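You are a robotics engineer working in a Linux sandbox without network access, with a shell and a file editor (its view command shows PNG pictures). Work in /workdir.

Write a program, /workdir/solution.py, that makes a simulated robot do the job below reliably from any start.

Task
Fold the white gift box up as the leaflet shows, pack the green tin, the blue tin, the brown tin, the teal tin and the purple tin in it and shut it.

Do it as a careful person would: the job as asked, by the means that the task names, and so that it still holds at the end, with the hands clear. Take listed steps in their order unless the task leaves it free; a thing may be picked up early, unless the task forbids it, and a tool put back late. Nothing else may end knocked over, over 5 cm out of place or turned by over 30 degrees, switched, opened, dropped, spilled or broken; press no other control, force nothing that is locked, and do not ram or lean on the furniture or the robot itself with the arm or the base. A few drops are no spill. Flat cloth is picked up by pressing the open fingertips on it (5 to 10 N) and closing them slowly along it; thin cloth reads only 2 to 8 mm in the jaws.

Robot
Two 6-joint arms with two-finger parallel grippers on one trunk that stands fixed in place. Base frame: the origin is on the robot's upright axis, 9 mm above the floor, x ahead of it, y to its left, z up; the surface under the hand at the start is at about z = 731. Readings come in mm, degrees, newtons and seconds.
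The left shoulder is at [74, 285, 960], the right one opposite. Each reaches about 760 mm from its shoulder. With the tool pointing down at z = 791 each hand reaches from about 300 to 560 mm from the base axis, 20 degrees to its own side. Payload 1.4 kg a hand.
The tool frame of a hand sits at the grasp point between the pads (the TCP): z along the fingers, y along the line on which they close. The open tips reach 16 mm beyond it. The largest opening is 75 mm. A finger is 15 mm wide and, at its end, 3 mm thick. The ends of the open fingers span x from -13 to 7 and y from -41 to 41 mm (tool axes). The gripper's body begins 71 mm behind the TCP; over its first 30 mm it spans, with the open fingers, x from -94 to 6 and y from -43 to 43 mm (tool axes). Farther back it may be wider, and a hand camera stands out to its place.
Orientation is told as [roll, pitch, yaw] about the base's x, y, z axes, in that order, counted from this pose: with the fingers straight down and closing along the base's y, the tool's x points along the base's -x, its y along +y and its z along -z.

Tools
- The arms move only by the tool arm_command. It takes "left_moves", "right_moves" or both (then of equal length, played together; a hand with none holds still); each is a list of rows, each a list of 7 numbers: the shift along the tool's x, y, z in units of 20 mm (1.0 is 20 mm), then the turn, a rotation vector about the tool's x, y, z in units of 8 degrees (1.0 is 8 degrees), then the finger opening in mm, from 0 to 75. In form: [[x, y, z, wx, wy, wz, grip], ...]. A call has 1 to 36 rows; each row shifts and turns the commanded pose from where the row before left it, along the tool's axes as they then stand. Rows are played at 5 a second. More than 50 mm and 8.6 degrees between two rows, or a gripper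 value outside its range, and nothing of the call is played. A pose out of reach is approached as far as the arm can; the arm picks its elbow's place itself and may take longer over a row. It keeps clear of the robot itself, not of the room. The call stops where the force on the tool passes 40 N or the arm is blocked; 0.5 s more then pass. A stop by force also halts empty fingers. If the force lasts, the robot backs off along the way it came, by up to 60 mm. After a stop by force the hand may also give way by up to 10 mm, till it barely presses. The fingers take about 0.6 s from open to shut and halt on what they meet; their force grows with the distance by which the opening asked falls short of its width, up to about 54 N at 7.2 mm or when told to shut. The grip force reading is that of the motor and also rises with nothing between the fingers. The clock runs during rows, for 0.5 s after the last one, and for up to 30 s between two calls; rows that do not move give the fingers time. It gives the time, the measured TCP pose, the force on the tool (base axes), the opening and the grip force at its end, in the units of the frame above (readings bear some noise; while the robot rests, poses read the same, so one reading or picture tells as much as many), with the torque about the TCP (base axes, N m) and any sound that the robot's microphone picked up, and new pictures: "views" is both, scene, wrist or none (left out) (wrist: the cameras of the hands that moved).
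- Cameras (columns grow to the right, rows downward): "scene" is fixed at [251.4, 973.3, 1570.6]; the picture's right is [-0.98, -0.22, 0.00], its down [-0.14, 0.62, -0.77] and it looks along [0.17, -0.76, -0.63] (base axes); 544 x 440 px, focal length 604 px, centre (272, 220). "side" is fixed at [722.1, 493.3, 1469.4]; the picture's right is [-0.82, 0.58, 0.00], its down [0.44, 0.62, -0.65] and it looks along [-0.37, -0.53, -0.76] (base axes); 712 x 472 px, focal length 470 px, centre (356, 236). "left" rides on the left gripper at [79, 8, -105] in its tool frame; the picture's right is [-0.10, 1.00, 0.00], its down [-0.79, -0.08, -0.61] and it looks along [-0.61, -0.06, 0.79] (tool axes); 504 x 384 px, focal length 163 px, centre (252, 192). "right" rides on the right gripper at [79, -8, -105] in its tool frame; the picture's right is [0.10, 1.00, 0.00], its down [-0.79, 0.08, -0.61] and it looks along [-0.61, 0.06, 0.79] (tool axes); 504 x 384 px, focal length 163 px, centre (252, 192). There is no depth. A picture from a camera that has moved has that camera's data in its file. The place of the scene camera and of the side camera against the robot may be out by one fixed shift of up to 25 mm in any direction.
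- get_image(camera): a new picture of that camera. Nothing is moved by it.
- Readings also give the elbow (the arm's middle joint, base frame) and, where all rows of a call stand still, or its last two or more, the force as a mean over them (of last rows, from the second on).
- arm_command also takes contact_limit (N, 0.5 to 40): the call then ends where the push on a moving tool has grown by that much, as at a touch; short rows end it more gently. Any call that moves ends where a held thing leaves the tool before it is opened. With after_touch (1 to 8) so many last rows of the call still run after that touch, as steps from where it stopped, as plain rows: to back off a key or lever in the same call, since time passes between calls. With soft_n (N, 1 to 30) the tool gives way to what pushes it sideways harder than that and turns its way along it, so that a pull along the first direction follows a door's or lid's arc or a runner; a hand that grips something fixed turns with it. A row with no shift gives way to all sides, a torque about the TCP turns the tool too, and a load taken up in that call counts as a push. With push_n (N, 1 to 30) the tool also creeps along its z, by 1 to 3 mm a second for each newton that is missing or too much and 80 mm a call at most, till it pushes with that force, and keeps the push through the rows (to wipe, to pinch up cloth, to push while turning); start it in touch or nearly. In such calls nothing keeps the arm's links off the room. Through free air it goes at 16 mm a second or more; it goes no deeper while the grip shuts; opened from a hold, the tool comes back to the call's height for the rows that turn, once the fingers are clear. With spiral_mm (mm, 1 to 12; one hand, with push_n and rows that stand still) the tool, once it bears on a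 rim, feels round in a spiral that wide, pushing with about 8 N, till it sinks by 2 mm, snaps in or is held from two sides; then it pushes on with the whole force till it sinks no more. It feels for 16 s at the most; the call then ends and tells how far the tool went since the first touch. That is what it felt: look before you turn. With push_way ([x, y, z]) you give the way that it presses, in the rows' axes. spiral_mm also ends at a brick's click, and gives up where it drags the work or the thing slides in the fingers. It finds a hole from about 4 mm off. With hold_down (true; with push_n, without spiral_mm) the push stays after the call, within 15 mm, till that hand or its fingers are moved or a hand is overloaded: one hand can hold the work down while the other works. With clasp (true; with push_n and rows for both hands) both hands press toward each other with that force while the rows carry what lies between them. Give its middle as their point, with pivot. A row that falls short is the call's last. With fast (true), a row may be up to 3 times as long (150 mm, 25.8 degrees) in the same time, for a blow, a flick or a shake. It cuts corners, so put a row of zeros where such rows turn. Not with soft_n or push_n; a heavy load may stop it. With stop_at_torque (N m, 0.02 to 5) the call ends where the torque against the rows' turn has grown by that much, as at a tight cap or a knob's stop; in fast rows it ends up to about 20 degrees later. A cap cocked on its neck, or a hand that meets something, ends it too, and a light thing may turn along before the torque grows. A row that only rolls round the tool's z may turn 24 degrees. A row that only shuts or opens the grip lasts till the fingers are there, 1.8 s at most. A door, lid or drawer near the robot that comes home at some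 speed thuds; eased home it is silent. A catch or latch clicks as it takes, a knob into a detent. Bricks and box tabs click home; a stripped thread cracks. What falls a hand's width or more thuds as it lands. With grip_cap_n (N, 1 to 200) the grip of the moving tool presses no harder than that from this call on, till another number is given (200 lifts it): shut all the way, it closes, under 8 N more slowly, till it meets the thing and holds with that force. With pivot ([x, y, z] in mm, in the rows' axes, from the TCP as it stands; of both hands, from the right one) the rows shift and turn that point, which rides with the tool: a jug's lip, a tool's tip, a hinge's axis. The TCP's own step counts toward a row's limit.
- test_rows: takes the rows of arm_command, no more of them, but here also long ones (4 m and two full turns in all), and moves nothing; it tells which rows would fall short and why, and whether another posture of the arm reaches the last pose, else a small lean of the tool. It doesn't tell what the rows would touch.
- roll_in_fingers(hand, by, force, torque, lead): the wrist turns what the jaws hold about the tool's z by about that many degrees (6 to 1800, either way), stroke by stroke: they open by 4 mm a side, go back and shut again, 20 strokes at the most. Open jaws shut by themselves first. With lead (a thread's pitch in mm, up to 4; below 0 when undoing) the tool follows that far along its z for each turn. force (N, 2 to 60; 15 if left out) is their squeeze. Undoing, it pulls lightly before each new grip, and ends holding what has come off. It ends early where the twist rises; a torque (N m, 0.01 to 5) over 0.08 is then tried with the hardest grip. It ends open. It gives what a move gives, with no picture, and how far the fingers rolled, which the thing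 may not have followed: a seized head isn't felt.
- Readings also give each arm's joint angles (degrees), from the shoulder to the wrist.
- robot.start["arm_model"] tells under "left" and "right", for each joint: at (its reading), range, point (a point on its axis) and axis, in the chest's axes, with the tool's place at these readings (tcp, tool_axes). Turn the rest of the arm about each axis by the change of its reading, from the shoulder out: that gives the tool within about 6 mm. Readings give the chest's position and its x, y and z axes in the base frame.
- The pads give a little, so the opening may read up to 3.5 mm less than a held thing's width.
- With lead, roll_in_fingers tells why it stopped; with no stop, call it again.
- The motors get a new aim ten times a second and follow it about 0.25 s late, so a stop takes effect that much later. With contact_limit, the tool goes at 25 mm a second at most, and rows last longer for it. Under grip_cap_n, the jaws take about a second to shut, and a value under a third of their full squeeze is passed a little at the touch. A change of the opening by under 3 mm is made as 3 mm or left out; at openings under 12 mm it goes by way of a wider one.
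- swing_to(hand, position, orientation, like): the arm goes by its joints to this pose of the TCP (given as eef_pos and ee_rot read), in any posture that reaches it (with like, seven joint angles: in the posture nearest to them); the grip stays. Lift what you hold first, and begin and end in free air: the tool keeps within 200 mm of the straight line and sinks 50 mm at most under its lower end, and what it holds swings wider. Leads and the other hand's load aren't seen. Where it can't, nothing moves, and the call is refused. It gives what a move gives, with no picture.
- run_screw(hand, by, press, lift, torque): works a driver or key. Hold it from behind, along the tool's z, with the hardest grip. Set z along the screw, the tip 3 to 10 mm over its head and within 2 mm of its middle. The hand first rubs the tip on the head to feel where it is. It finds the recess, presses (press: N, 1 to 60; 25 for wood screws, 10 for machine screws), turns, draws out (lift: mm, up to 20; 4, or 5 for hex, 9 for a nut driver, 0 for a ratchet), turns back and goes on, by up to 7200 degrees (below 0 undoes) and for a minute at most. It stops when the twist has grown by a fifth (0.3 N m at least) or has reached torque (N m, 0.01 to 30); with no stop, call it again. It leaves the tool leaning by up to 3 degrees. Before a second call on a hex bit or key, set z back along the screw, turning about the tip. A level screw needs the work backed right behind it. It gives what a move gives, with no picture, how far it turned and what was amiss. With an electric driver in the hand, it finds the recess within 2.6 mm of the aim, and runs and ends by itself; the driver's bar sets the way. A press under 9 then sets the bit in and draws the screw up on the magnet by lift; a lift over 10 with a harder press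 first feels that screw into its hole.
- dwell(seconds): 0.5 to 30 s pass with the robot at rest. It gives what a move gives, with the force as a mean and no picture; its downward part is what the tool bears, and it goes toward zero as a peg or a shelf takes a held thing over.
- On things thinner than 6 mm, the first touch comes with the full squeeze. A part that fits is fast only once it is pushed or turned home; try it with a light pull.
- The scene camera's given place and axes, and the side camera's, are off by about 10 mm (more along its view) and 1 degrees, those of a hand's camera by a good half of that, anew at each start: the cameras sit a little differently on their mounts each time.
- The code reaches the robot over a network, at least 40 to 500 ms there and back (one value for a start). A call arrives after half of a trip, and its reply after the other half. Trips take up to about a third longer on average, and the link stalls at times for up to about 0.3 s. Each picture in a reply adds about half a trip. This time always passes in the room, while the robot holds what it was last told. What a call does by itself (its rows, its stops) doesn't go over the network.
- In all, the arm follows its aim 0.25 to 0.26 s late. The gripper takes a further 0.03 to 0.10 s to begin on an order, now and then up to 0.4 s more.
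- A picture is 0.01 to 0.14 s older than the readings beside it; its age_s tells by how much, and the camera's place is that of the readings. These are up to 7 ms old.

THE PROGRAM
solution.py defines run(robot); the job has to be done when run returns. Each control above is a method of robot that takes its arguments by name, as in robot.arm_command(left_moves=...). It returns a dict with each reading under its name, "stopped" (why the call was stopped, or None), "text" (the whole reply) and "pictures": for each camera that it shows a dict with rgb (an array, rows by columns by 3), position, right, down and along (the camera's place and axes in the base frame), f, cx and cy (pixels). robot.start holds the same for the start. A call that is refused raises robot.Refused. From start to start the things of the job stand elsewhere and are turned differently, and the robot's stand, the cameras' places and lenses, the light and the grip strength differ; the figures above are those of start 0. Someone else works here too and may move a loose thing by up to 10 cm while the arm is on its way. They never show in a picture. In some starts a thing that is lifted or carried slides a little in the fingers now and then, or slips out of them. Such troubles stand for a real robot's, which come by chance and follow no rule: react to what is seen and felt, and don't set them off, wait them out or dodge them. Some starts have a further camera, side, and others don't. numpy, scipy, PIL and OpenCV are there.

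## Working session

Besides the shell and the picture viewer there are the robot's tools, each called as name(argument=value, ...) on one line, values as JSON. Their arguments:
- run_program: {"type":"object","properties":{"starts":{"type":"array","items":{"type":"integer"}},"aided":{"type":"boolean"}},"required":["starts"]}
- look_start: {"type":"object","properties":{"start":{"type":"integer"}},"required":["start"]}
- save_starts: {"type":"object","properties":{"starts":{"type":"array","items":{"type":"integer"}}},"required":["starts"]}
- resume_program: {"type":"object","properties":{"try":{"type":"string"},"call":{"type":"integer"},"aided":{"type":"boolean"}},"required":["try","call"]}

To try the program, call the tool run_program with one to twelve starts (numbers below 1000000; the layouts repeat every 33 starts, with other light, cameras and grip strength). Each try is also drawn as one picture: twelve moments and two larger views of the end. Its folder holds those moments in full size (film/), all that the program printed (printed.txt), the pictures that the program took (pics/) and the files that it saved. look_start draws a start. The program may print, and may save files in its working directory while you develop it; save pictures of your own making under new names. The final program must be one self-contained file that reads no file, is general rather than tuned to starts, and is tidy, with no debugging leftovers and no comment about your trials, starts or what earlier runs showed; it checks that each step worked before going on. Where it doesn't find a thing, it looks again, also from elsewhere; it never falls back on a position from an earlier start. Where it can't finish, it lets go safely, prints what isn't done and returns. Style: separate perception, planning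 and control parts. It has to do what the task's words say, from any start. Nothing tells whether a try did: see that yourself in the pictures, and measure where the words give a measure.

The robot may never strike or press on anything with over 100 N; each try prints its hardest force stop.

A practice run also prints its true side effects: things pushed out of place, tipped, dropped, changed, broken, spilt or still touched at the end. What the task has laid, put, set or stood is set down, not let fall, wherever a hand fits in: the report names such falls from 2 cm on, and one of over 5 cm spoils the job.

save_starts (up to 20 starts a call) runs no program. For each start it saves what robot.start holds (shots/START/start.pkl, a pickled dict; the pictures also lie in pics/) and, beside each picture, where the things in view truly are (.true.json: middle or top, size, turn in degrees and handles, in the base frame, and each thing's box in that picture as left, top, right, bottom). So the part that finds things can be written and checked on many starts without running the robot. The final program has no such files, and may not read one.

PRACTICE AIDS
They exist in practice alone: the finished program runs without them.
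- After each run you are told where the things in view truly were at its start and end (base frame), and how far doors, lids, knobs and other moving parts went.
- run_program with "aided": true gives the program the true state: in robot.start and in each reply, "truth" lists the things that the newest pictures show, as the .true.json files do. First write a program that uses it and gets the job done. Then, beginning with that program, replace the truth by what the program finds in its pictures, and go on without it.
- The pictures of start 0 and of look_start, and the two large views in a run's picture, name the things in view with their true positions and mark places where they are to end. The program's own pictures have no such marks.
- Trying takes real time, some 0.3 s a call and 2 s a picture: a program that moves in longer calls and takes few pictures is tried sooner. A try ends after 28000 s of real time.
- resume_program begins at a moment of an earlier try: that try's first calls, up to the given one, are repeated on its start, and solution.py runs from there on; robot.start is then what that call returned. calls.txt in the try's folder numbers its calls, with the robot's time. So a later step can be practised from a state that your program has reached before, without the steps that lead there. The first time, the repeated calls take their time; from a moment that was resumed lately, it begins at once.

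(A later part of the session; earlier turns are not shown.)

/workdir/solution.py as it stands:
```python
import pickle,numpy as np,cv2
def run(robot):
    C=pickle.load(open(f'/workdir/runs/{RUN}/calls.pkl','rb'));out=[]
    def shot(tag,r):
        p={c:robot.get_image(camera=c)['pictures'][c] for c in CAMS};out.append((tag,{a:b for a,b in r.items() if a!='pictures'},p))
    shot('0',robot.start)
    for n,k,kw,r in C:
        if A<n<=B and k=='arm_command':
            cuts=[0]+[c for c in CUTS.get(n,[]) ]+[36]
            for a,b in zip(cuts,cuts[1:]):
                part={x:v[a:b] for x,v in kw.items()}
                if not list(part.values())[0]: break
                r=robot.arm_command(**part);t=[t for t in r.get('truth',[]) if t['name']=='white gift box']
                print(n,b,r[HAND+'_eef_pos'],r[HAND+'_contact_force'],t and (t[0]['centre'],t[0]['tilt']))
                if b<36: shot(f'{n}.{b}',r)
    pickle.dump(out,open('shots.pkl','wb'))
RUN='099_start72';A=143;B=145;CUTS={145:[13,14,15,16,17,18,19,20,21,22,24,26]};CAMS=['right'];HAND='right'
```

View /workdir/v/m.png

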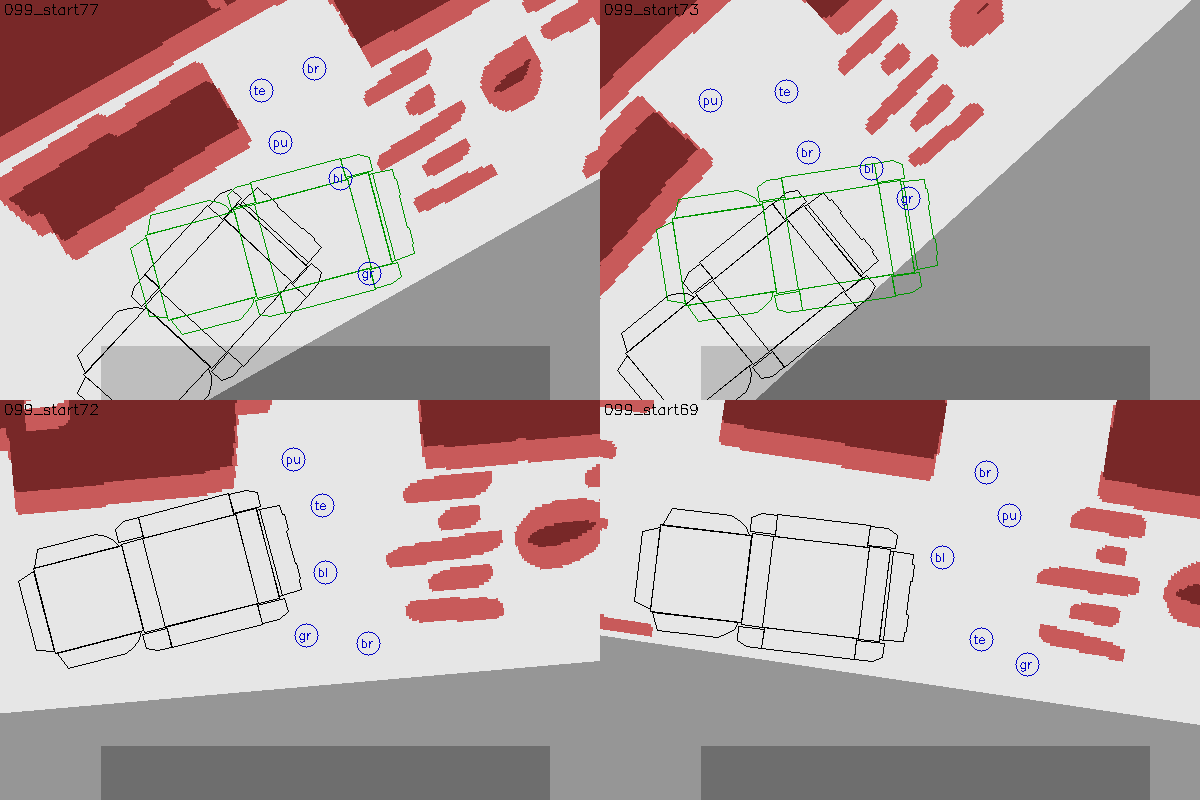

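```bash
cd /workdir && ls && wc -l src/*.py && cat mk.sh && cat src/e_tsteps.py
```

```text
__pycache__
bm
bm.py
bm_build.py
bm_comp.py
bm_ev.py
bm_ev2.py
bm_live.py
bmc0.pkl
bmc1.pkl
crop.py
data
dev.py
dr.sh
dry.py
ed.py
exp
last.sh
lg.sh
mk.sh
mont.py
mx.py
ov.py
pics
pl.py
qd.py
runs
shots
show.sh
sm.py
smoke.py
solution.py
src
src_bak_089
start0
t1.py
t_blk.py
t_bp.py
t_col.py
t_dbg.py
t_feas.py
t_find.py
t_hook.py
t_map.py
t_plan.py
t_tin.py
t_tinr.py
t_tsc.py
t_z.py
top.py
tr.py
tr2.py
ts.py
tv.py
v
vw.py
   118 src/a_geom.py
   159 src/b_arm.py
    65 src/c_box.py
   467 src/d_see.py
   104 src/d_seeb.py
    92 src/d_seec.py
   280 src/e_plan.py
   452 src/e_strokes.py
   240 src/e_tsteps.py
   138 src/f_ctl.py
   317 src/g_job.py
  2432 total
cd /workdir; cat src/*.py exp/harness.py > solution.py; echo "$1" >> solution.py; [ -n "$2" ] && cat exp/$2.py >> solution.py; python3 -m py_compile solution.py


# The order of the folds, and where the box and the tins have to be for them.

class Step:
    """One fold: its strokes, the angles that it should leave and those that it must reach, the lists of angles to try
    when reading them, a place (x, y, yaw) of the box that suits the arms, the steps that prepare for it,
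    how often it is made while no click has been heard, and other strokes to take turns with."""

    def __init__(self, label, strokes, leaves, least, scans, suits, *needs, silent_turns=0, otherwise=None):
        self.label, self.strokes, self.leaves, self.least = label, strokes, leaves, dict(zip(leaves, least))
        self.scans, self.suits, self.needs = scans, suits, needs
        self.silent_turns, self.otherwise = silent_turns, otherwise or strokes

    def done(self, angles, clicks):
        return all(angles[name] >= angle for name, angle in self.least.items()) and (clicks >= 2 or self.silent_turns <= 0)


def scan(name, first, last, step=2):
    return [{name: angle} for angle in np.arange(first, last, step)]


def lid_scan(backs, lids):
    return [dict(back=back, lid=slope - back) for back in backs for slope in range(0, 185, 2)
            if lids[0] <= slope - back <= lids[1]]


def folding_steps():
    tray, lid, wings, last = (400, 70, 8), (400, 130, 5), (400, 20, 42), (400, 30, 0)
    ears = ("front ear+", "front ear-", "back ear+", "back ear-")
    hem, standing = dict(front=90, inner=98, rim=82), lid_scan(range(0, 71, 7), (0, 45))
    locked = {**hem, **dict.fromkeys((*OPPOSITE, *ears[:2]), 90)}
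    fronts = [[hem] + [dict(front=front, rim=min(bend, 70), inner=max(bend - 70, 0))
                       for front, bend in product(range(0, 81, 5), range(0, 141, 10))]] + [scan(name, 56, 92) for name in OPPOSITE]
    steps = []

    def add(*details, **more):
        steps.append(Step(*details, **more))
        return steps[-1]

    def add_side(name, least, loosening):
        return add(f"raising {name}", partial(raise_side, name), {name: 80}, [least], [scan(name, 0, 100)], tray, loosening)

    first = add("loosening side+", partial(loosen_side, "side+"), {"side+": 12, "side-": 1}, [6],
                [scan("side+", 0, 40), scan("side-", 0, 60)], tray)
    second = add("loosening side-", partial(loosen_side, "side-"), {"side-": 12, "side+": 74}, [6],
                 [scan("side-", 0, 40), scan("side+", 0, 90)], tray, add_side("side+", 70, first))
    add_side("side+", 78, first)
    add_side("side-", 77, second)
    folding = [add(f"folding {name}", partial(fold_ear, name), {name: 82}, [65], [scan(name, -12, 120, 3)], tray) for name in ears]
    raising = add("raising the front wall", raise_front, dict(front=55, rim=32, inner=2), [18, 15], fronts, tray)
    bending = add("bending the wall's top in", bend_rim, dict(rim=70, front=30, inner=2), [56], fronts, tray, raising)
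    rolling = add("rolling the front wall over", roll_front, locked, [82, 82], fronts, tray, bending)
    add("pressing the tabs home", press_rim, locked, [82, 82], fronts, tray, rolling, silent_turns=3, otherwise=roll_front)
    loosening = add("loosening the lid", loosen_lid, {"lid": 10}, [4],
                    [scan("lid", 0, 30, 1), *(step.scans[0] for step in folding[2:])], lid)
    raising = add("raising the back wall", raise_back, {"back": 42, "lid": 20}, [22], [standing], lid, loosening, *folding[2:])
    for name in ("wing+", "wing-"):
        add(f"folding {name}", partial(fold_wing, name), {name: 93, "back": 40, "lid": 16}, [87],
            [standing, scan(name, -12, 130, 3)], wings, raising)
    add("folding the flap", fold_flap, {"flap": 80, "back": 38, "lid": 14}, [68], [standing, scan("flap", -12, 125, 3)], last)
    add("shutting the lid", shut_lid, {"back": 88, "lid": 92}, [82, 85],
        [lid_scan(range(10, 91, 8), (6, 94))], last, *steps[-3:])
    return steps


def plan_step(planner, step):
    """The strokes of the working hand and of the helping one, if any, and their cost."""
    lid = apply(planner.box, np.vstack([PANELS["wing-"].outline, PANELS["flap"].outline]))
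    if planner.angles["back"] < 20 and lid[:, 0].min() < CHEST[1, 0] + 10:
        raise OutOfReach("the lid lies under the robot's chest")
    options, *helping = step.strokes(planner.angles)
    return planner.best_pair(options, *helping) if helping else planner.best_alone(options)


def step_cost(planner, step):
    with suppress(OutOfReach):
        return plan_step(planner, step)[2]
    return 14.0


def box_body(edges, angles):
    """Points all over the box, in its own axes."""
    frames = panel_frames(angles)
    rims = [apply(frame, edges.points[edges.panel == index][::4]) for index, frame in enumerate(frames.values())]
    return np.vstack(rims + [apply(frames[name], PANELS[name].outline.mean(0) + square_grid(50, 50)) for name in ("floor", "lid")])


def placed(places, points):
    """Points of the box at each of several places (x, y, z, yaw)."""
    ahead, left = heading(places[:, 3:]), heading(places[:, 3:] + 90)
    return places[:, None, :3] + points[:, :1] * ahead + points[:, 1:2] * left + points[:, 2:] * EZ


def better_place(scene, steps):
    """A place of the box where these steps can be made, above all the first. Gives its pose,
    the tins that are in the way, and the points that they have to keep clear of."""
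    estimator, bench, colours = scene.estimator, scene.bench, list(scene.loose)
    here, angles = estimator.part("place"), estimator.angles()
    places = here + np.array(list(product(range(-180, 181, 20), range(-300, 301, 25), [0], range(-72, 73, 8))))
    unsuited = (((places[:, [0, 1, 3]] - steps[0].suits) / (60, 110, 17)) ** 2).sum(1)
    places, unsuited = places[unsuited < 9], unsuited[unsuited < 9]
    body = box_body(estimator.edges, angles)
    fingers = vec(0, -205 if angles["front"] < 45 else -135, 0) + np.outer((-45, 0, 45), EX)

    def gaps(at, points):
        points = placed(at, points)
        room = np.minimum(bench.room(points), block_distance(points, *CHEST) - 10).min(1)
        return np.column_stack([room] + [np.linalg.norm(points - scene.loose[colour], axis=-1).min(1) - TIN_RADIUS
                                         for colour in colours])

    shares = np.linspace(0, 1, 7)
    on_the_way = np.min([gaps(here + share * (places - here), body) for share in shares[1:]], 0)
    blocked = on_the_way < np.minimum(10, gaps(here[None], body) - 3)
    blocked[:, 1:] |= gaps(places, fingers)[:, 1:] < 10
    on_bench = bench.inset(placed(places, square_grid(85, 85))).min(1) > 0
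    effort = 0.8 * blocked[:, 1:].sum(1) + np.linalg.norm((places - here) / (300, 300, 1, 120), axis=1)
    order, best = np.where(on_bench & ~blocked[:, 0], unsuited + 1.5 * effort, np.inf), (np.inf, None)
    for tried in range(40):
        index = order.argmin()
        if np.isinf(order[index]) or best[0] < 0.8 + 0.2 * tried:
            break
        box, bent, total = pose(turn(EZ, places[index, 3]), places[index, :3]), angles, effort[index]
        moved = list(compress(colours, blocked[index, 1:]))
        for step, weight in zip(steps, [3] + [2 if len(steps) <= 4 else 0.5] * len(steps)):
            if total < best[0]:
                total += weight * max(0, step_cost(Planner(scene, moved, box, bent), step) - EASY)
                bent = {**bent, **step.leaves}
        if total < best[0]:
            with suppress(OutOfReach):
                total += max(0, box_move(Planner(scene, moved), box)[2] - EASY)
                best = min(best, (total, index))
        order += 2 * np.exp(-(((places - places[index]) / (30, 50, 1, 11)) ** 2).sum(1))
        order[index] = np.inf
    if best[1] is None:
        raise OutOfReach("there is no better place for the box")
    goal = places[best[1]]
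    swept = np.vstack([*placed(here + np.outer(shares, goal - here), body), *placed(goal[None], fingers)])
    return pose(turn(EZ, goal[3]), goal[:3]), list(compress(colours, blocked[best[1], 1:])), swept


def box_move(planner, goal):
    """The strokes of one hand, or of both, that bring the box to a pose, and their cost."""
    slide = inverse(planner.box) @ goal
    if planner.angles["front"] < 82:
        return planner.best_pair(*slide_blank(slide))
    return planner.best_alone(carry_tray(slide))


def tin_parking(scene, colour, swept, near):
    """A stroke that sets a tin down on a free spot near a point, clear of the swept points."""
    bench, planner = scene.bench, Planner(scene, [colour])
    spots = apply(bench.frame, square_grid(20, 600))
    spots = spots[(bench.inset(spots) > 40) & (bench.room(spots) > 42) & (spots[:, 0] > 220)]
    spots = spots[np.argsort(np.linalg.norm(spots - near, axis=1))]
    to_box = inverse(planner.box)
    for points, room in ((swept * (1, 1, 0), 60), (np.reshape(scene.tins(), (-1, 3)) * (1, 1, 0), 72)):
        spots = spots[np.linalg.norm(spots[:, None] * (1, 1, 0) - points, axis=-1).min(1) > room]
    while len(spots):
        choices = planner.rank(carry_tin(*apply(to_box, [scene.loose[colour], spots[0]]), planner.angles["side+"] > 45), keep=1)
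        if choices and choices[0].cost < FAIR:
            return choices[0]
        spots = spots[np.linalg.norm(spots - spots[0], axis=1) > 50]
    raise OutOfReach(f"there is nowhere to put the {colour} tin")


def free_spots(packed):
    """The spots of the floor that are left, each shifted as little as the tins beside it call for."""
    spots = []
    for spot in TIN_SPOTS:
        near = spot + square_grid(2, 8)
        for taken in packed.values():
            near = near[np.linalg.norm(near - taken, axis=1) > 2 * TIN_RADIUS + 7]
        if len(near):
            spots.append(near[np.linalg.norm(near - spot, axis=1).argmin()])
    return spots


def tin_drag(scene, colour):
    """A stroke that draws a tin toward the robot over bare bench or, within the box, onto a free spot."""
    planner, start, options = Planner(scene, [colour]), scene.loose[colour], []
    inside = apply(inverse(planner.box), start)
    if np.abs(inside).max() < HALF_WIDTH:
        return planner.best([option for spot in free_spots(scene.packed)
                             for option in drag_tin(inside, (spot - inside) * (1, 1, 0), np.linalg.norm(spot - inside) / 30)])
    hindrances = np.vstack([planner.tins, np.c_[apply(planner.box, square_grid(48, 96)), np.full(25, 15)]])
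    for direction, length in product(range(110, 251, 10), (45, 90)):
        shift = length * heading(direction)
        way = start + np.outer(np.linspace(0, 1, 9), shift)
        room = np.minimum(scene.bench.room(way), sphere_gaps(way[:, None], vec(0), hindrances))
        if room.min() > min(TIN_RADIUS + 8, room[0] - 3) and scene.bench.inset(way[-1]) > 40:
            gain = np.subtract(*[min(np.linalg.norm((end - arm.base)[:2]) for arm in planner.arms.values())
                                 for end in way[[0, -1]]])
            options += drag_tin(inside, shift @ planner.box[:3, :3], (90 - gain) / 40 + np.exp((TIN_RADIUS - room[-1]) / 25))
    return planner.best(options)


def tin_packing(scene, colour):
    """A stroke that sets a tin on a free spot of the floor or, where none does, one that brings it within reach."""
    planner = Planner(scene, [colour])
    start = apply(inverse(planner.box), scene.loose[colour])
    choices = planner.rank([option for spot in free_spots(scene.packed) for option in carry_tin(start, spot, True)], keep=1)
    choices = [choice for choice in choices if choice.cost < FAIR]
    if not choices:
        return tin_drag(scene, colour)
    return min(choices, key=lambda choice: choice.cost + (choice.goal[0] + choice.goal[1] / 2) / 150)


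def lookouts(planner, target, spots):
    """Options that put the fingertips on one of these spots (base axes, the first preferred)
    with a point in clear view of the hand's camera."""
    options, to_box = [], inverse(planner.box)
    for spot in spots:
        sight = target - spot
        facing, pitch = azimuth(sight), np.clip(azimuth((120 - sight[2], np.hypot(*sight[:2]) + 80)) - 25, 0, 30)
        poses = attitudes(facing * vec(1, 0.7, 0.3), pitch * vec(1, 0.5, 0),
                          cost=lambda f, p, _: abs(f - facing) / 80 + (pitch - p) / 40)
        options.append(Option([Mark(apply(to_box, spot), TIPS, OPEN, swing=to_box[:3, :3])], poses, (),
                              np.linalg.norm(spot - spots[0]) / 150))
    return options


def resting_place(planner, hand, eyes, others):
    """Where a hand waits: aside, with the box in view, and hiding little of it from the fixed cameras."""
    side = 1 if hand == "left" else -1
    spots = [vec(x, side * y + 20, planner.box[2, 3] + height) for height in (240, 330)
             for x, y in [*product((330, 270, 390), (390, 460, 310)), (200, 560), (130, 580)]]
    corners = np.vstack([apply(planner.box @ frame, PANELS[name].outline) for name, frame in panel_frames(planner.angles).items()])

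    def cost(choice):
        centres, radii = planner.arms[hand].hull(choice.tools[-1], OPEN)
        return choice.cost + 12 * np.mean([behind_spheres(unit(corners - eye), centres - eye, radii) for eye in eyes])

    choices = planner.rank(lookouts(planner, apply(planner.box, (0, 15 + 75 * side, 0)), spots), [hand], others, keep=2)
    if not choices:
        raise Trouble(f"the {hand} hand has nowhere to wait")
    return min(choices, key=cost)


EASY, FAIR = 2.2, 3.2
```

```bash
cd /workdir && cat src/e_strokes.py
```

```text
# Strokes. Each function gives the options for the working hand and, where the box has to be
# held, for the other one. Card keeps only two thirds of a bend, so folds are overbent and held.

SET_TIME, SIDE_PUSH, SIDE_PLACES, HEM_LEAN = 10, 6.5, (-60, -30, 0, 30, 60), 42
OPPOSITE = {"side+": "side-", "side-": "side+"}


def press_marks(point, spot, gap, force, clear_of=({},)):
    """Come down on a point and bear on it while the creases take these angles."""
    down = Mark(point, spot, gap, stride=5)
    return ([down.but(point=down.point + 18 * EZ, stride=15), down]
            + ending([down.but(force=-load * EZ) for load in (3, 6)], "feel" if point[2] == CARD else None)
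            + [down.but(force=-load * EZ) for load in np.linspace(6, force, 4)[1:]]
            + [down.but(force=-force * EZ, angles=angles) for angles in clear_of])


def holds(points, gap, force, touching, clear_of=({},), facings=range(-120, 141, 20), cost=lambda x, y: 0.0):
    """Ways to pin a flat panel to the bench with the fingertips."""
    poses = attitudes(facings, (0, 20, 34, 42), (0,) if gap else (-25, -12, 0, 12, 25),
                      lambda _, pitch, roll: (np.hypot(pitch, 1.3 * roll) / 45) ** 4 + pitch / 300)
    return [Option(press_marks((x, y, CARD), (5 if gap else 2, 0, FINGER_END), gap, force, clear_of), poses, touching,
                   cost(x, y), y=y, away=(0, 0, 72)) for x, y in points]


def tray_holds(force, clear_of=({},), cost=lambda x, y: 0.0):
    return holds(product((-45, 0, 45), (-45, -20, 10, 35)), 0, force, ["floor"], clear_of, range(-90, 121, 30), cost)


def out_of_line(choice, helper):
    return (abs(choice.y - helper.y) / 80) ** 3


def pad_options(script, axis, **details):
    """Strokes for the pad of the outer finger, with the jaws lying across a crease."""
    options = []
    for way in (1, -1):
        poses = attitudes(azimuth(way * axis) + vec(0, -9, 9), (0, 15, 30, 42), [-6 * way],
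                          lambda facing, pitch, _: (pitch / 80) ** 2 + abs(facing - azimuth(way * axis)) / 15)
        side = np.sign(poses[0][0][:, 1] @ np.cross(EZ, axis))
        options.append(Option(script(side), poses, script=partial(script, side), **details))
    return options


def landing(at):
    """Come down beside an edge and feel for the bench; `at` gives the mark for a height and a downward force."""
    return ([at(12, 0).but(stride=15, then="settle"), at(5, 0), at(0, 0), at(0, 3), at(0, 6).but(then="feel"), at(0, 3)])


def edge_lift(pivot, axis, length, push, top, side, skew=0.0):
    """Press a pad against an edge that lies flat and raise it by friction, which leaves a crease
    bent a little: enough for a finger to get under its panel afterwards."""
    def at(radius, angle, inward=0.0, upward=0.0, above=0.0):
        out, up = turn(axis, angle) @ np.cross(EZ, axis), turn(axis, angle) @ EZ
        return Mark(pivot + radius * out + above * EZ, finger_spot(side, 70, 6), 70,
                    inward * (skew / 245 * EY - out) + upward * up)

    angles = np.r_[1, np.linspace(3, top, int(length * np.radians(top) / 12) + 4)]
    return (landing(lambda above, down: at(length + 14, 0, 0, -down, above))
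            + [at(length + 6, 0, 1, -3), at(length, 0, push / 2, -3)]
            + [at(length, 0, push, -down) for down in (3, 3, 3, 2.5, 2, 1.5, 1, 0.5, 0, 0)]
            + ending([at(length, angle, push, 200 / length * min(1, angle / 12)) for angle in angles], SET_TIME)
            + [at(length, angle, 0.7 * push) for angle in angles[:1:-2]]
            + [at(length + 14, 3), at(length + 14, 3, above=60)])


def side_mark(name, y, side, skew, angle, force=0.0, out=0.0, above=0.0, down=0.0):
    """The outer finger's pad against a side wall."""
    panel = PANELS[name]
    outward = np.cross(EZ, panel.axis)
    lap, gap = np.interp(angle, (30, 80), (9, 13)), np.interp(angle, (30, 90), (65, 25))
    edge = turn(panel.axis, angle) @ ((43.5 - lap * (angle >= 90)) * outward - 1.5 * EZ) - lap * (angle < 90) * EZ
    point = np.maximum(panel.hinge + y * EY + edge, (-1e3, -1e3, 0)) + out * outward + above * EZ
    way = turn(panel.axis, np.interp(angle, (75, 105, 145), (75, 125, 149))) @ EZ
    return Mark(point, finger_spot(side, gap, 6), gap, angles={name: angle},
                force=force * (way + skew / 200 * EY) - down * EZ)


def pinch_lift(name, y, *_):
    """Pinch a side wall that stands and lift the floor by it about the opposite crease."""
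    panel = PANELS[name]

    def at(tilt, gap=CARD, above=0.0):
        foot = panel.hinge * (-1, 1, 1) + turn(panel.axis, tilt) @ (panel.hinge * (2, 0, 0))
        return Mark(foot + (0, y, 24 + above), (4, 0, FINGER_END), gap, min(1, tilt / 12) * turn(panel.axis, tilt) @ EZ,
                    shut=gap == CARD, angles={name: 84})

    tilts = np.linspace(0, 50, 9)
    return ([at(0, 60).but(then="settle")] + [at(0, gap) for gap in (40, 25, 15, 8)] + ending([at(0)] * 3, "gripped")
            + ending([at(tilt) for tilt in tilts], SET_TIME) + [at(tilt) for tilt in tilts[::-1]]
            + [at(0, 70)] * 2 + [at(0, 70, 50)])


def loosen_side(name, angles):
    """Pin a side wall and tilt the rest of the blank up about its crease."""
    panel, opposite = PANELS[name], OPPOSITE[name]
    options = [option for y in SIDE_PLACES for option in pad_options(
        partial(pinch_lift, opposite, y) if angles[opposite] > 40 else
        partial(edge_lift, vec(panel.hinge[0], y, 0), -panel.axis, 226.5, 8.5, 43), -panel.axis, y=y)]
    return options, holds([(np.sign(panel.hinge[0]) * 110, y) for y in SIDE_PLACES], 20, 20, PANELS,
                          facings=(-120, -90, -60, -30, 30, 60, 90, 120), cost=lambda x, y: (y / 150) ** 2), out_of_line


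def raise_side(name, angles):
    """Sweep a side wall in over the floor as far as it goes. One that has been bent before yields more easily at first."""
    first, goal = angles[name], 145

    def push(angle):
        share = np.interp(first, (20, 50), (1, 0.3)) + (angle - first) / (0.5 * first + 13)
        return SIDE_PUSH * min(1, share) + 1.5 * (angle > 125)

    def script(y, side, skew=0.0):
        at = partial(side_mark, name, y, side, skew)
        down = 1.5 * (at(first).point[2] < 2)
        return (landing(partial(at, first, 0, 14))[:6 if down else 3]
                + [at(first, push(first) * share, down=down) for share in (0.15, 0.5, 1)]
                + ending([at(angle, push(angle)) for angle in np.linspace(first, goal, 13)[1:]], 2 * SET_TIME)
                + [at(*row) for row in np.linspace((goal, SIDE_PUSH), (110, 0), 6)]
                + [at(100, above=above) for above in (10, 25, 50)])

    options = [option for y in SIDE_PLACES for option in pad_options(partial(script, y), PANELS[name].axis, y=y)]
    low = angles[OPPOSITE[name]] < 30
    points = product(-np.sign(PANELS[name].hinge[0]) * (vec(78) if low else vec(62, 48)), SIDE_PLACES)
    return options, holds(points, 20, 20, ["floor"] + [OPPOSITE[name]] * int(low), [{name: 90}],
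                          (-120, -90, -60, -40, 40, 60, 90, 120)), out_of_line


def fold_ear(name, angles, goal=135):
    """Push an ear round with the shut fingertips."""
    panel, first = PANELS[name], max(angles[name], 0)
    across, along = np.sign(panel.hinge[:2])

    def at(angle, force=0.0, out=0.0, above=0.0):
        frame = panel_frames({**angles, name: angle})[name]
        point, face = apply(frame, panel.hinge + 39 * np.cross(EZ, panel.axis) - 1.5 * EZ), frame[:3, 2]
        point[2] = np.interp(angle, (20, 70), (10, 20)) + above
        return Mark(point - out * face, TIPS, 0, force * face, angles={name: angle}, against=face)

    marks = ([at(first, out=12).but(stride=15)] + ending([at(angle, 1) for angle in np.linspace(first, goal, 12)], 8)
             + [at(angle) for angle in np.linspace(goal, 65, 6)] + [at(65, above=55)])
    turns, costs = attitudes(along * np.arange(15, 136, 15), (15, 0, -15, -30),
                             cost=lambda facing, pitch, _: (pitch / 50) ** 2 + ((abs(facing) - 90) / 100) ** 2)
    poses = np.concatenate([turn(EY, across * lean) @ turns for lean in (0, 15)]), np.r_[costs + 0.3, costs]
    return [Option(marks, poses)], holds(product((-40, 0), (-160, -115, 0, 115, 160)), 60, 16,
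                                         ["floor", "front", "rim", "inner", "back", "lid"],
                                         cost=lambda x, y: abs(y + 115 * along) / 600 + abs(x) / 400)


def wall_grips(angles):
    """Ways to pinch a side wall, best the one that leans more, stand it upright and bear on the floor.
    The wall's end then stops the front wall."""
    def script(name, y):
        panel, first = PANELS[name], angles[name]

        def at(angle, gap=CARD, down=0.0, above=0.0):
            swing = turn(panel.axis, angle - 90)
            return Mark(panel.hinge + swing @ (0, y, CARD / 2 + above), (4, 0, FINGER_END), gap, -down * EZ, swing=swing,
                        shut=gap == CARD, angles={name: angle}, stride=20)

        return ([at(first, 45, 0, 14).but(then="settle"), at(first, 28, 0, 9), at(first, 15, 0, 4), at(first, 8)]
                + ending([at(first, 8, 3), at(first, 8, 3), at(first, CARD, 3), at(first, CARD, 3)], "gripped")
                + [at(89, CARD, down) for down in (3, 8, 13, 18)])

    poses = attitudes((-90, 90), (0, 15, 30, 42))
    return [Option(script(name, y), poses, ["floor", name], np.clip((angles[name] - angles[opposite] - 2) / 4, 0, 1.2), hover=85,
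                   bends={name: 89}, x=PANELS[name].hinge[0]) for name, opposite in OPPOSITE.items() for y in (0, 25, 45, 60)]


def hem_options(script, angles):
    """Strokes with the jaws lying across the front wall, each on the side that the other hand grips."""
    options = [Option(script(x, side), attitudes([facing], (0, 10, 20, 32), cost=lambda _, pitch, __: (pitch / 60) ** 2),
                      hover=90, x=x) for x in (-50, -20, 20, 50) for facing, side in ((0, -1), (180, 1))]
    return options, wall_grips(angles), lambda choice, helper: (abs(choice.x - helper.x) / 85) ** 10


def raise_front(angles):
    """While the other hand tilts the box, get the outer finger under the front wall and sweep it up against the ears.
    Then push again near the free edge, which starts the crease of the wall's top."""
    def script(x, side):
        def at(front, force=0.0, out=0.0, tilted=0.0, support=1.0, lap=27, rim=0):
            bent = dict(front=front, rim=max(rim, angles["rim"]), inner=angles["inner"] + 9 * bool(rim))
            pad = turn(EX, -max(sum(bent.values()), 90 - HEM_LEAN))
            tilt = about((-np.sign(x) * HALF_WIDTH, 0, 0), -x * EY, tilted * np.degrees(25 / (HALF_WIDTH + abs(x))))
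            return Mark(apply(panel_frames(bent)["inner"], (x, -187, 0)) + lap * pad[:, 1] - out * EY, finger_spot(side, OPEN, 4),
                        OPEN, force * pad[:, 2], swing=turn(EX, HEM_LEAN), angles=bent, carry=tilt, support=support, stride=12)

        first, second = angles["front"], max(angles["front"], 16)
        tilted = (second - first) / 16
        marks = [at(second, 0, 36, 0, 0).but(then="settle"), at(first, 0, 34, tilted, 0).but(then=1)]
        marks += [at(first + share * (second - first), 2.5 * share * tilted, 0, tilted * (1 - share), 0) for share in np.linspace(0, 1, 5)]
        marks += [at(second, 2.5 * tilted, support=support) for support in (0.2, 0.5, 1)]
        marks += [at(front, 3) for front in np.linspace(second, 90, 8)[1:]]
        marks += [at(70, 1.5), at(50), at(50, out=10), at(50, out=10, lap=9).but(then="settle")]
        marks += [at(front, force, lap=9) for front, force in np.linspace((52, 0), (90, 2.5), 5)]
        marks += ending([at(90, 5.5, lap=9, rim=rim) for rim in np.linspace(12, 58, 6)], SET_TIME)
        return marks + [at(front, force, out, lap=9, rim=rim) for front, force, out, rim in
                        ((85, 2.5, 0, 45), (68, 1, 0, 35), (52, 0, 0, 25), (52, 0, 20, 25))]

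    return hem_options(script, angles)


def bend_rim(angles):
    """Pinch the inner wall, lean it in and lay the front wall down under it. That bends the wall's top
    well past square, without which it would spring the tabs out of their slots."""
    first, rest = vec(angles["front"], angles["rim"], angles["inner"]), vec(33, 70, 2)

    def at(front, rim, inner, inward=0.0, down=0.0, gap=CARD, out=0.0):
        now = dict(front=front, rim=rim, inner=inner)
        return Mark(apply(panel_frames(now)["inner"], (0, -168, CARD / 2)), (4, 0, FINGER_END + out), gap, (0, inward, -down),
                    swing=turn(EX, 90 - front - rim - inner), torque=-0.012 * down * EX, angles=now, shut=gap == CARD, stride=12)

    leaning, laid, raised = vec(65, max(first[1] + 18, 50), 8, 0, 5), vec(0, 120, 10, 1, 9), vec(55, 72, 2, 2, -2)
    marks = ([at(*first, gap=50, out=35), at(*first, gap=50).but(then="settle")] + [at(*first, gap=gap) for gap in (30, 15, 8)]
             + ending([at(*first)] * 2, "gripped") + [at(*row) for row in np.linspace([*first, 0, 0], leaning, 6)]
             + ending([at(*row) for row in np.linspace(leaning, laid, 10)], SET_TIME)
             + [at(*row) for row in np.linspace(laid, raised, 8)] + [at(*rest), at(*rest, gap=30), at(*rest, gap=30, out=55)])
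    return ([Option(marks, attitudes((0, 180), (0, 10, 20, 32), cost=lambda _, pitch, __: (pitch / 60) ** 2))],
            holds([(0, y) for y in (45, 60, 115, 160)], 40, 16, ["floor", "back", "lid"]))


def roll_front(angles):
    """Stand the front wall against a side wall's end with the outer fingertip, and roll the inner wall over the ears
    with the other one. Then clasp the two walls with the inner fingertip leading, which brings the tabs over their slots."""
    def script(x, side):
        def at(gap, lean, push, down=0.0, height=33, front=90, out=0.0):
            top = apply(panel_frames(dict(front=front))["front"], PANELS["rim"].hinge + x * EX)
            pad = turn(EX, -max(front, 90 - HEM_LEAN))
            return Mark(top + (WALL - height) * pad[:, 1] - out * EY, finger_spot(side, gap, 4), gap, push * pad[:, 2] - down * EZ,
                        swing=turn(EX, lean), angles=dict(front=front) if lean > 30 else dict(front=90, rim=90, inner=90), stride=8)

        first = min(angles["front"], 70)
        rolling = [at(OPEN, HEM_LEAN, 0, front=first, out=35).but(stride=20, then="settle")]
        rolling += [at(OPEN, HEM_LEAN, 5.5 * share, front=first + share * (90 - first)) for share in np.linspace(0, 1, 7)]
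        rolling += ending([at(OPEN, HEM_LEAN, 7)] * 2, 1)
        rolling += [at(54, HEM_LEAN, 7), at(54, 40, 6, 3, 29), at(54, 40, 4, 6, 21), at(54, 40, 2, 8, 12).but(then=1)]
        rolling += [at(gap, lean, 2, 9, 11).but(stride=4) for gap, lean in ((49, 33), (43, 26), (35, 19))]
        rolling += [at(27, 12, 1, 7, 11).but(stride=4, then="arrived"), at(24, 4, 0, 3, 11)]
        marks = rolling if angles["front"] < 82 else [at(50, -10, 0, 0, 55, out=12).but(then="settle"), at(50, -10, 0, 0, 11, out=20)]
        marks += [at(gap, -10, 0, 1, 11, out=6).but(stride=4) for gap in (22, 18, 14, 9, 9)]
        marks += ending([at(9, -10, 0, down, 10, out=6) for down in np.linspace(3, 15, 5)], SET_TIME)
        marks += [at(9, -10, 0, down, 10, out=6) for down in (10, 5)]
        return marks + [at(24, -6, 0, 3, 11, out=7).but(stride=4), at(60, 0, 0, 0, 11, out=25), at(60, 0, 0, 0, 100, out=25).but(stride=20)]

    return hem_options(script, angles)


def press_rim(_):
    """Press the top of the front wall down, with the fingertips lying across it, till the tabs click into the floor."""
    turns, costs = attitudes((-120, -105, -90, -75, -60, 60, 75, 90, 105, 120), [0], cost=lambda facing, *_: cos(facing) ** 2)
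    poses = np.concatenate([turn(EY, -lean) @ turns for lean in (0, 12, 24)]), np.r_[costs, costs + 0.3, costs + 0.9]

    def script(x):
        def at(height, force=0.0):
            return Mark((x, -91.5, height), TIPS, 0, force * vec(0, 0.04, -1), stride=4 if height < 50 else 20)

        return ([at(62).but(then="settle")] + ending([at(47, force) for force in (0, 2, 4, 6, 8, 10)], "borne")
                + ending([at(47, force) for force in np.arange(12, 30.1, 1.5)], 3) + [at(47, force) for force in (24, 18, 12, 6, 0)] + [at(100)])

    return [Option(script(x), poses, hover=90) for x in (-50, 0, 50)],


def loosen_lid(_):
    script = partial(edge_lift, vec(0, HALF_DEPTH, 0), EX, 261.5, 3.5, 42)
    return pad_options(script, EX), tray_holds(25, cost=lambda x, y: ((y - 40) / 120) ** 2 + (x / 120) ** 2)


def raise_back(angles):
    """Scoop the flap up, pinch it and pull the back wall upright by the lid."""
    b0, l0 = angles["back"], angles["lid"]

    def script(x, side):
        def at(back, lid, gap, pull=0.0, lean=45.0, lap=28, aside=0):
            edge = apply(panel_frames(dict(back=back, lid=lid))["lid"], (x, 358, 0))
            chord = unit(edge - (x, HALF_DEPTH, 0))
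            return Mark(edge, finger_spot(side, gap - 2 * aside, 2, FINGER_END - lap), gap,
                        pull * chord + (not aside) * np.cross(EX, chord), swing=turn(EX, -lean),
                        angles=dict(back=back, lid=lid), shut=gap == CARD, stride=15)

        b1, l1 = max(13, b0), max(32, l0)
        lean = 90 - b1 - l1
        marks = [at(b0, l0, 60, 0, lean, -35, 22), at(b0, l0, 60, 0, lean, aside=8)]
        marks += [at(*row, 0, lean) for row in (*np.linspace((b0, l0, 60), (b1, l1, 40), 4),
                                                *np.linspace((b1, l1, 30), (b1, l1, 4), 4))]
        marks += ending([at(b1, l1, CARD, 0, lean)] * 2, "gripped")
        pulled = [(b1 + 1, 31, 2), (b1 + 3, 30, 3)] + [(back, 28, 4) for back in np.linspace(b1 + 7, 92, 14)]
        marks += ending([at(back, lid, CARD, pull, 90 - lid - back * 8 / 9) for back, lid, pull in pulled], SET_TIME)
        marks += [at(back, lid, CARD, 0, 90 - back - lid) for back, lid in np.linspace((85, 28), (45, 21), 7)]
        return marks + [at(45, 21, 30, 0, 24, lap, 13) for lap in (28, -25)]

    options = [Option(script(x, side), attitudes([facing], (0, 15, 25, 32, 40)), cost=abs(x) / 100)
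               for x in (-35, 0, 35) for facing, side in ((0, 1), (180, -1))]
    return options, tray_holds(28, [dict(back=90, lid=33)], lambda x, y: ((y - 40) / 80) ** 2)


def twist_marks(name, angles, point, first, goal, rise, torque, way_in, ignoring=None):
    """Pinch a panel of the lid and turn it about its crease, while the lid comes up by `rise` degrees."""
    def at(angle, risen=0.0, gap=CARD, out=0.0, lag=0.0, twisting=0.0):
        bent = {"back": angles["back"] + 0.4 * risen, "lid": angles["lid"] + 0.6 * risen, name: angle - lag}
        axes = panel_frames({**bent, name: angle})[name][:3, :3]
        return Mark(apply(panel_frames(bent)[name], point), (0, 0, FINGER_END + out), gap, swing=axes, shut=gap == CARD,
                    angles={**bent, **(ignoring or {})}, torque=twisting * axes @ PANELS[name].axis, stride=12)

    ahead, rest = first - angles[name], 0.6 * goal
    return ([at(first, gap=60, out=way_in, lag=ahead), at(first, gap=60, lag=ahead).but(then="settle")]
            + [at(first, gap=CARD + 45 * share, lag=ahead * share) for share in np.linspace(1, 0.1, 6)]
            + ending([at(first)] * 2, "gripped")
            + ending([at(*row, twisting=torque) for row in np.linspace((first, 0), (goal, rise), 20)], SET_TIME)
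            + [at(*row) for row in np.linspace((goal, rise), (rest, 0), 8)]
            + [at(rest, gap=24), at(rest, gap=24, out=way_in + 5)])


def pinch_attitudes(ways_in, inward, cost):
    """Hands that come along these ways in a panel's plane with their cameras toward `inward`."""
    turns = [np.column_stack([x, np.cross(z, x), z]) for z in ways_in for x in (np.cross(EZ, z), np.cross(z, EZ))
             if x @ inward > -0.6]
    return np.array(turns), np.array([cost(axes[:, 2]) for axes in turns])


def fold_wing(name, angles, goal=158):
    outward = np.cross(EZ, PANELS[name].axis)
    poses = pinch_attitudes([-cos(slant) * EY - sin(slant) * outward for slant in range(10, 41, 5)], -outward,
                            lambda z: (z @ outward + 0.47) ** 2 * 5)
    point = (WING_HINGE + 25) * outward + vec(0, LID_HINGE + 150, CARD / 2)
    return [Option(twist_marks(name, angles, point, angles[name] + ahead, goal, rise, 0.2, 75, {"flap": -40}), poses,
                   cost=ahead / 100 + 0.2 * (rise == 0)) for ahead in (0, 25, 50) for rise in (0, 15, 30)], tray_holds(15)


def fold_flap(angles, goal=135):
    options = []
    for end, ahead, rise in product((-1, 0, 1), (0, 20, 40, 55), (-5, -18)):
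        slants = range(10, 61, 10) if end else range(50, 131, 10)
        poses = pinch_attitudes([-cos(slant) * (end or 1) * EX - sin(slant) * EY for slant in slants], -EY, lambda z: 0)
        point = vec(48 * end, FLAP_HINGE + (18 if end else 12), CARD / 2)
        options.append(Option(twist_marks("flap", angles, point, angles["flap"] + ahead, goal, rise, 0.1, 45), poses,
                              cost=ahead / 100 + 0.6 * abs(end)))
    return options, tray_holds(15)


def push_lid(angles):
    """Push the lid over from behind, ending with one finger on the back wall and one on the lid."""
    def at(back, lid, along, force, gap=0, out=0):
        frame = panel_frames(dict(back=back, lid=lid))["lid"]
        return Mark(apply(frame, (0, LID_HINGE + along, -out)), (-1, -gap / 2 - 1, FINGER_END), gap, force * frame[:3, 2],
                    swing=turn(EX, np.interp(back + lid, (45, 90), (-25, 0))), angles=dict(back=back, lid=lid), stride=12)

    slack = np.clip(angles["lid"] - 18, 0, 30)
    rows = [(42, 20 + slack, 150, 0.3), (60, 26 + slack, 150, 0.5), (72, 30 + slack, 100, 1, 30), (82, 32 + slack, 60, 1.5, 50),
            (90, 42 + slack / 2, 42, 2, 50), (90, 55 + slack / 5, 40, 3, 50)]
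    rows = [row for row in rows[:-1] if row[0] + row[1] > angles["back"] + angles["lid"]] + rows[-1:]
    first = at(angles["back"], angles["lid"], rows[0][2], 0, *rows[0][4:], out=22)
    poses = attitudes((-12, 0, 12), (0, 15, 30), [-50], lambda facing, pitch, _: abs(facing) / 30 + (pitch / 80) ** 2)
    return [Option([first] + [at(*row) for row in rows], poses, away=(0, 45, 25), bends=at(*rows[-1]).angles)]


def tuck_flap():
    """Bring the lid down with one finger while the other one pushes the flap in behind the front wall,
    then press the lid's front edge home."""
    def at(lid, gap, lean, inward=0.0, down=1.2, then=None):
        bent = dict(back=90, lid=lid)
        frame = panel_frames(bent)["lid"]
        return Mark(apply(frame, (0, FLAP_HINGE - np.interp(lid, (35, 45), (20, 27)), 0)), finger_spot(1, gap, -1), gap,
                    frame[:3, :3] @ (0, -inward, down), swing=turn(EX, lean), angles=bent, stride=10,
                    support=lid < 70, then=then)

    marks = [at(35, OPEN, 0, 0, 0, "settle"), at(45, OPEN, 0, 0, 0), at(55, OPEN, 5), at(62, OPEN, 12, then="arrived"),
             at(72, 60, 22, then="arrived")]
    marks += ending([at(72, gap, 22, inward) for gap, inward in np.linspace((46, 0), (27, 3), 7)], 1)
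    marks += [at(76, 27, 26, 3), at(81.5, 27, 31, 3, 2, "arrived"), at(83, 36, 15, 0, 2), at(84, 60, 0, 0, 2),
              at(86, 60, -4, 0, 2, "alone")]
    marks += ending([at(91, 60, -4, 0, force) for force in (2, 4, 6, 8, 10, 12)], SET_TIME)
    marks += [at(90, 60, -4, 0, force) for force in (8, 4, 0)] + [at(lid, OPEN, -4, 0, 0) for lid in (80, 65, 50, 35)]
    return [Option(marks, attitudes([0], (0, 15, 30), cost=lambda _, pitch, __: (pitch / 40) ** 2))]


def shut_lid(angles):
    return tuck_flap(), push_lid(angles)


def slide_marks(point, gap, force, slide, moves_box):
    """Bear on a thing with the fingertips and slide it over the bench."""
    marks = press_marks(point, (4, 0, FINGER_END), gap, force)
    carries = [blend(np.eye(4), slide, share) for share in np.linspace(0, 1, 14)]
    drag = 0.28 * force * unit(apply(slide, point) - point)

    def at(carry, load, above=0):
        moved = dict(carry=carry, point=point + above * EZ) if moves_box else dict(point=apply(carry, point + above * EZ))
        return marks[-1].but(force=load, stride=12, **moved)

    return (marks + [at(carry, drag - force * EZ) for carry in carries]
            + [at(slide, -force * share * EZ) for share in (1, 0.5, 0)] + [at(slide, 0 * EZ, 60)])


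def slide_blank(slide):
    """One hand on the lid and one on the front end slide the flat blank."""
    poses = attitudes(range(-60, 91, 15), (0, 20, 35, 46), cost=lambda _, pitch, __: (pitch / 50) ** 2)
    flat = ["floor", "front", "rim", "inner", "back", "lid"]
    return [[Option(slide_marks(vec(x, y, CARD), 50, 6, slide, True), poses, flat, abs(x) / 150)
             for x in (-45, 0, 45) for y in places] for places in ((-165, -118, -50), (180, 240, 295))]


def carry_tray(slide):
    """Take the tray by a wall and move it."""
    def script(x, y, thickness):
        def at(height, gap, share=0.0, shut=False):
            return Mark((x, y, height), (0, 0, FINGER_END), gap, shut=shut, carry=blend(np.eye(4), slide, share), stride=20)

        return ([at(18, 40).but(then="settle"), at(18, thickness)] + ending([at(18, thickness, 0, True)] * 2, "gripped")
                + [at(21, thickness, share, True) for share in np.linspace(0, 1, 12)]
                + [at(18, thickness, 1, True)] * 2 + [at(18, 40, 1), at(95, 40, 1)])

    walls = [(x, -93, 10, (0, 180), 0.3) for x in (-30, 0, 30)]
    walls += [(side * HALF_WIDTH, y, CARD, (90, -90), 0) for side in (1, -1) for y in (-40, 0)]
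    return [Option(script(x, y, thickness), attitudes(facings, (0, 15, 30, 42)), cost=cost, hover=90)
            for x, y, thickness, facings, cost in walls]


def carry_tin(start, goal, over_wall):
    """Take a tin from one place of its foot to another, keeping it level and low."""
    def script(turned, start):
        def at(share, height, gap, stride=30):
            return Mark(start + share * (goal - start) + (16 + height) * EZ, (-2, 0, 8), gap,
                        swing=turn(EZ, share * turned), stride=stride)

        def height(share):
            near = np.abs(start + share * (goal - start))[:2].max() < HALF_DEPTH + 85
            return 12 + (WALL + CARD if near and over_wall else TIN_HEIGHT)

        return ([at(0, 28, OPEN).but(then="settle"), at(0, 0, OPEN, 12), at(0, 0, 54, 12)]
                + ending([at(0, 0, 44)] * 3, "gripped")
                + ending([at(share, height(share), 44) for share in np.linspace(0, 1, 13)] + [at(1, 32, 44)], "settle")
                + ending([at(1, 8, 44, 12), at(1, -1, 44, 4)], "gripped") + [at(1, 0, 60)] * 2 + [at(1, 75, 60, 20)])

    poses = attitudes(range(-120, 121, 15), (-15, 0, 15, 30, 42))
    return [Option(script(turned, start), poses, ["floor"], abs(turned) / 200, hover=90, goal=goal,
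                   script=partial(script, turned)) for turned in (0, -40, 40, -80, 80)]


def drag_tin(start, shift, cost):
    """Reach over a tin with the shut fingers and draw it along by its far rim."""
    def script(lean, beyond, start):
        def at(along, height, stride=10):
            return Mark(start + (along - TIN_RADIUS) * unit(shift) + height * EZ, (-3, 0, FINGER_END), 0, stride=stride)

        end = np.linalg.norm(shift) - 6 - lean / 5
        return [at(-beyond, 42).but(then="settle"), at(-beyond, 20, 5), at(4 - beyond, 12, 3), at(end, 12), at(end - 8, 16),
                at(end - 8, 75, 20)]

    return [Option(script(lean, beyond, start),
                   attitudes([azimuth(shift) + 90 * side], (0, -12, 12), [side * lean], lambda _, pitch, __: abs(pitch) / 30),
                   ["floor"], cost + (lean / 62) ** 4 + (15 - beyond) / 6, goal=start + shift, script=partial(script, lean, beyond))
            for lean, beyond, side in product((0, 20, 40, 50, 56, 62), (15, 9, 3, -5), (1, -1)) if beyond > 5 or lean > 50]
```

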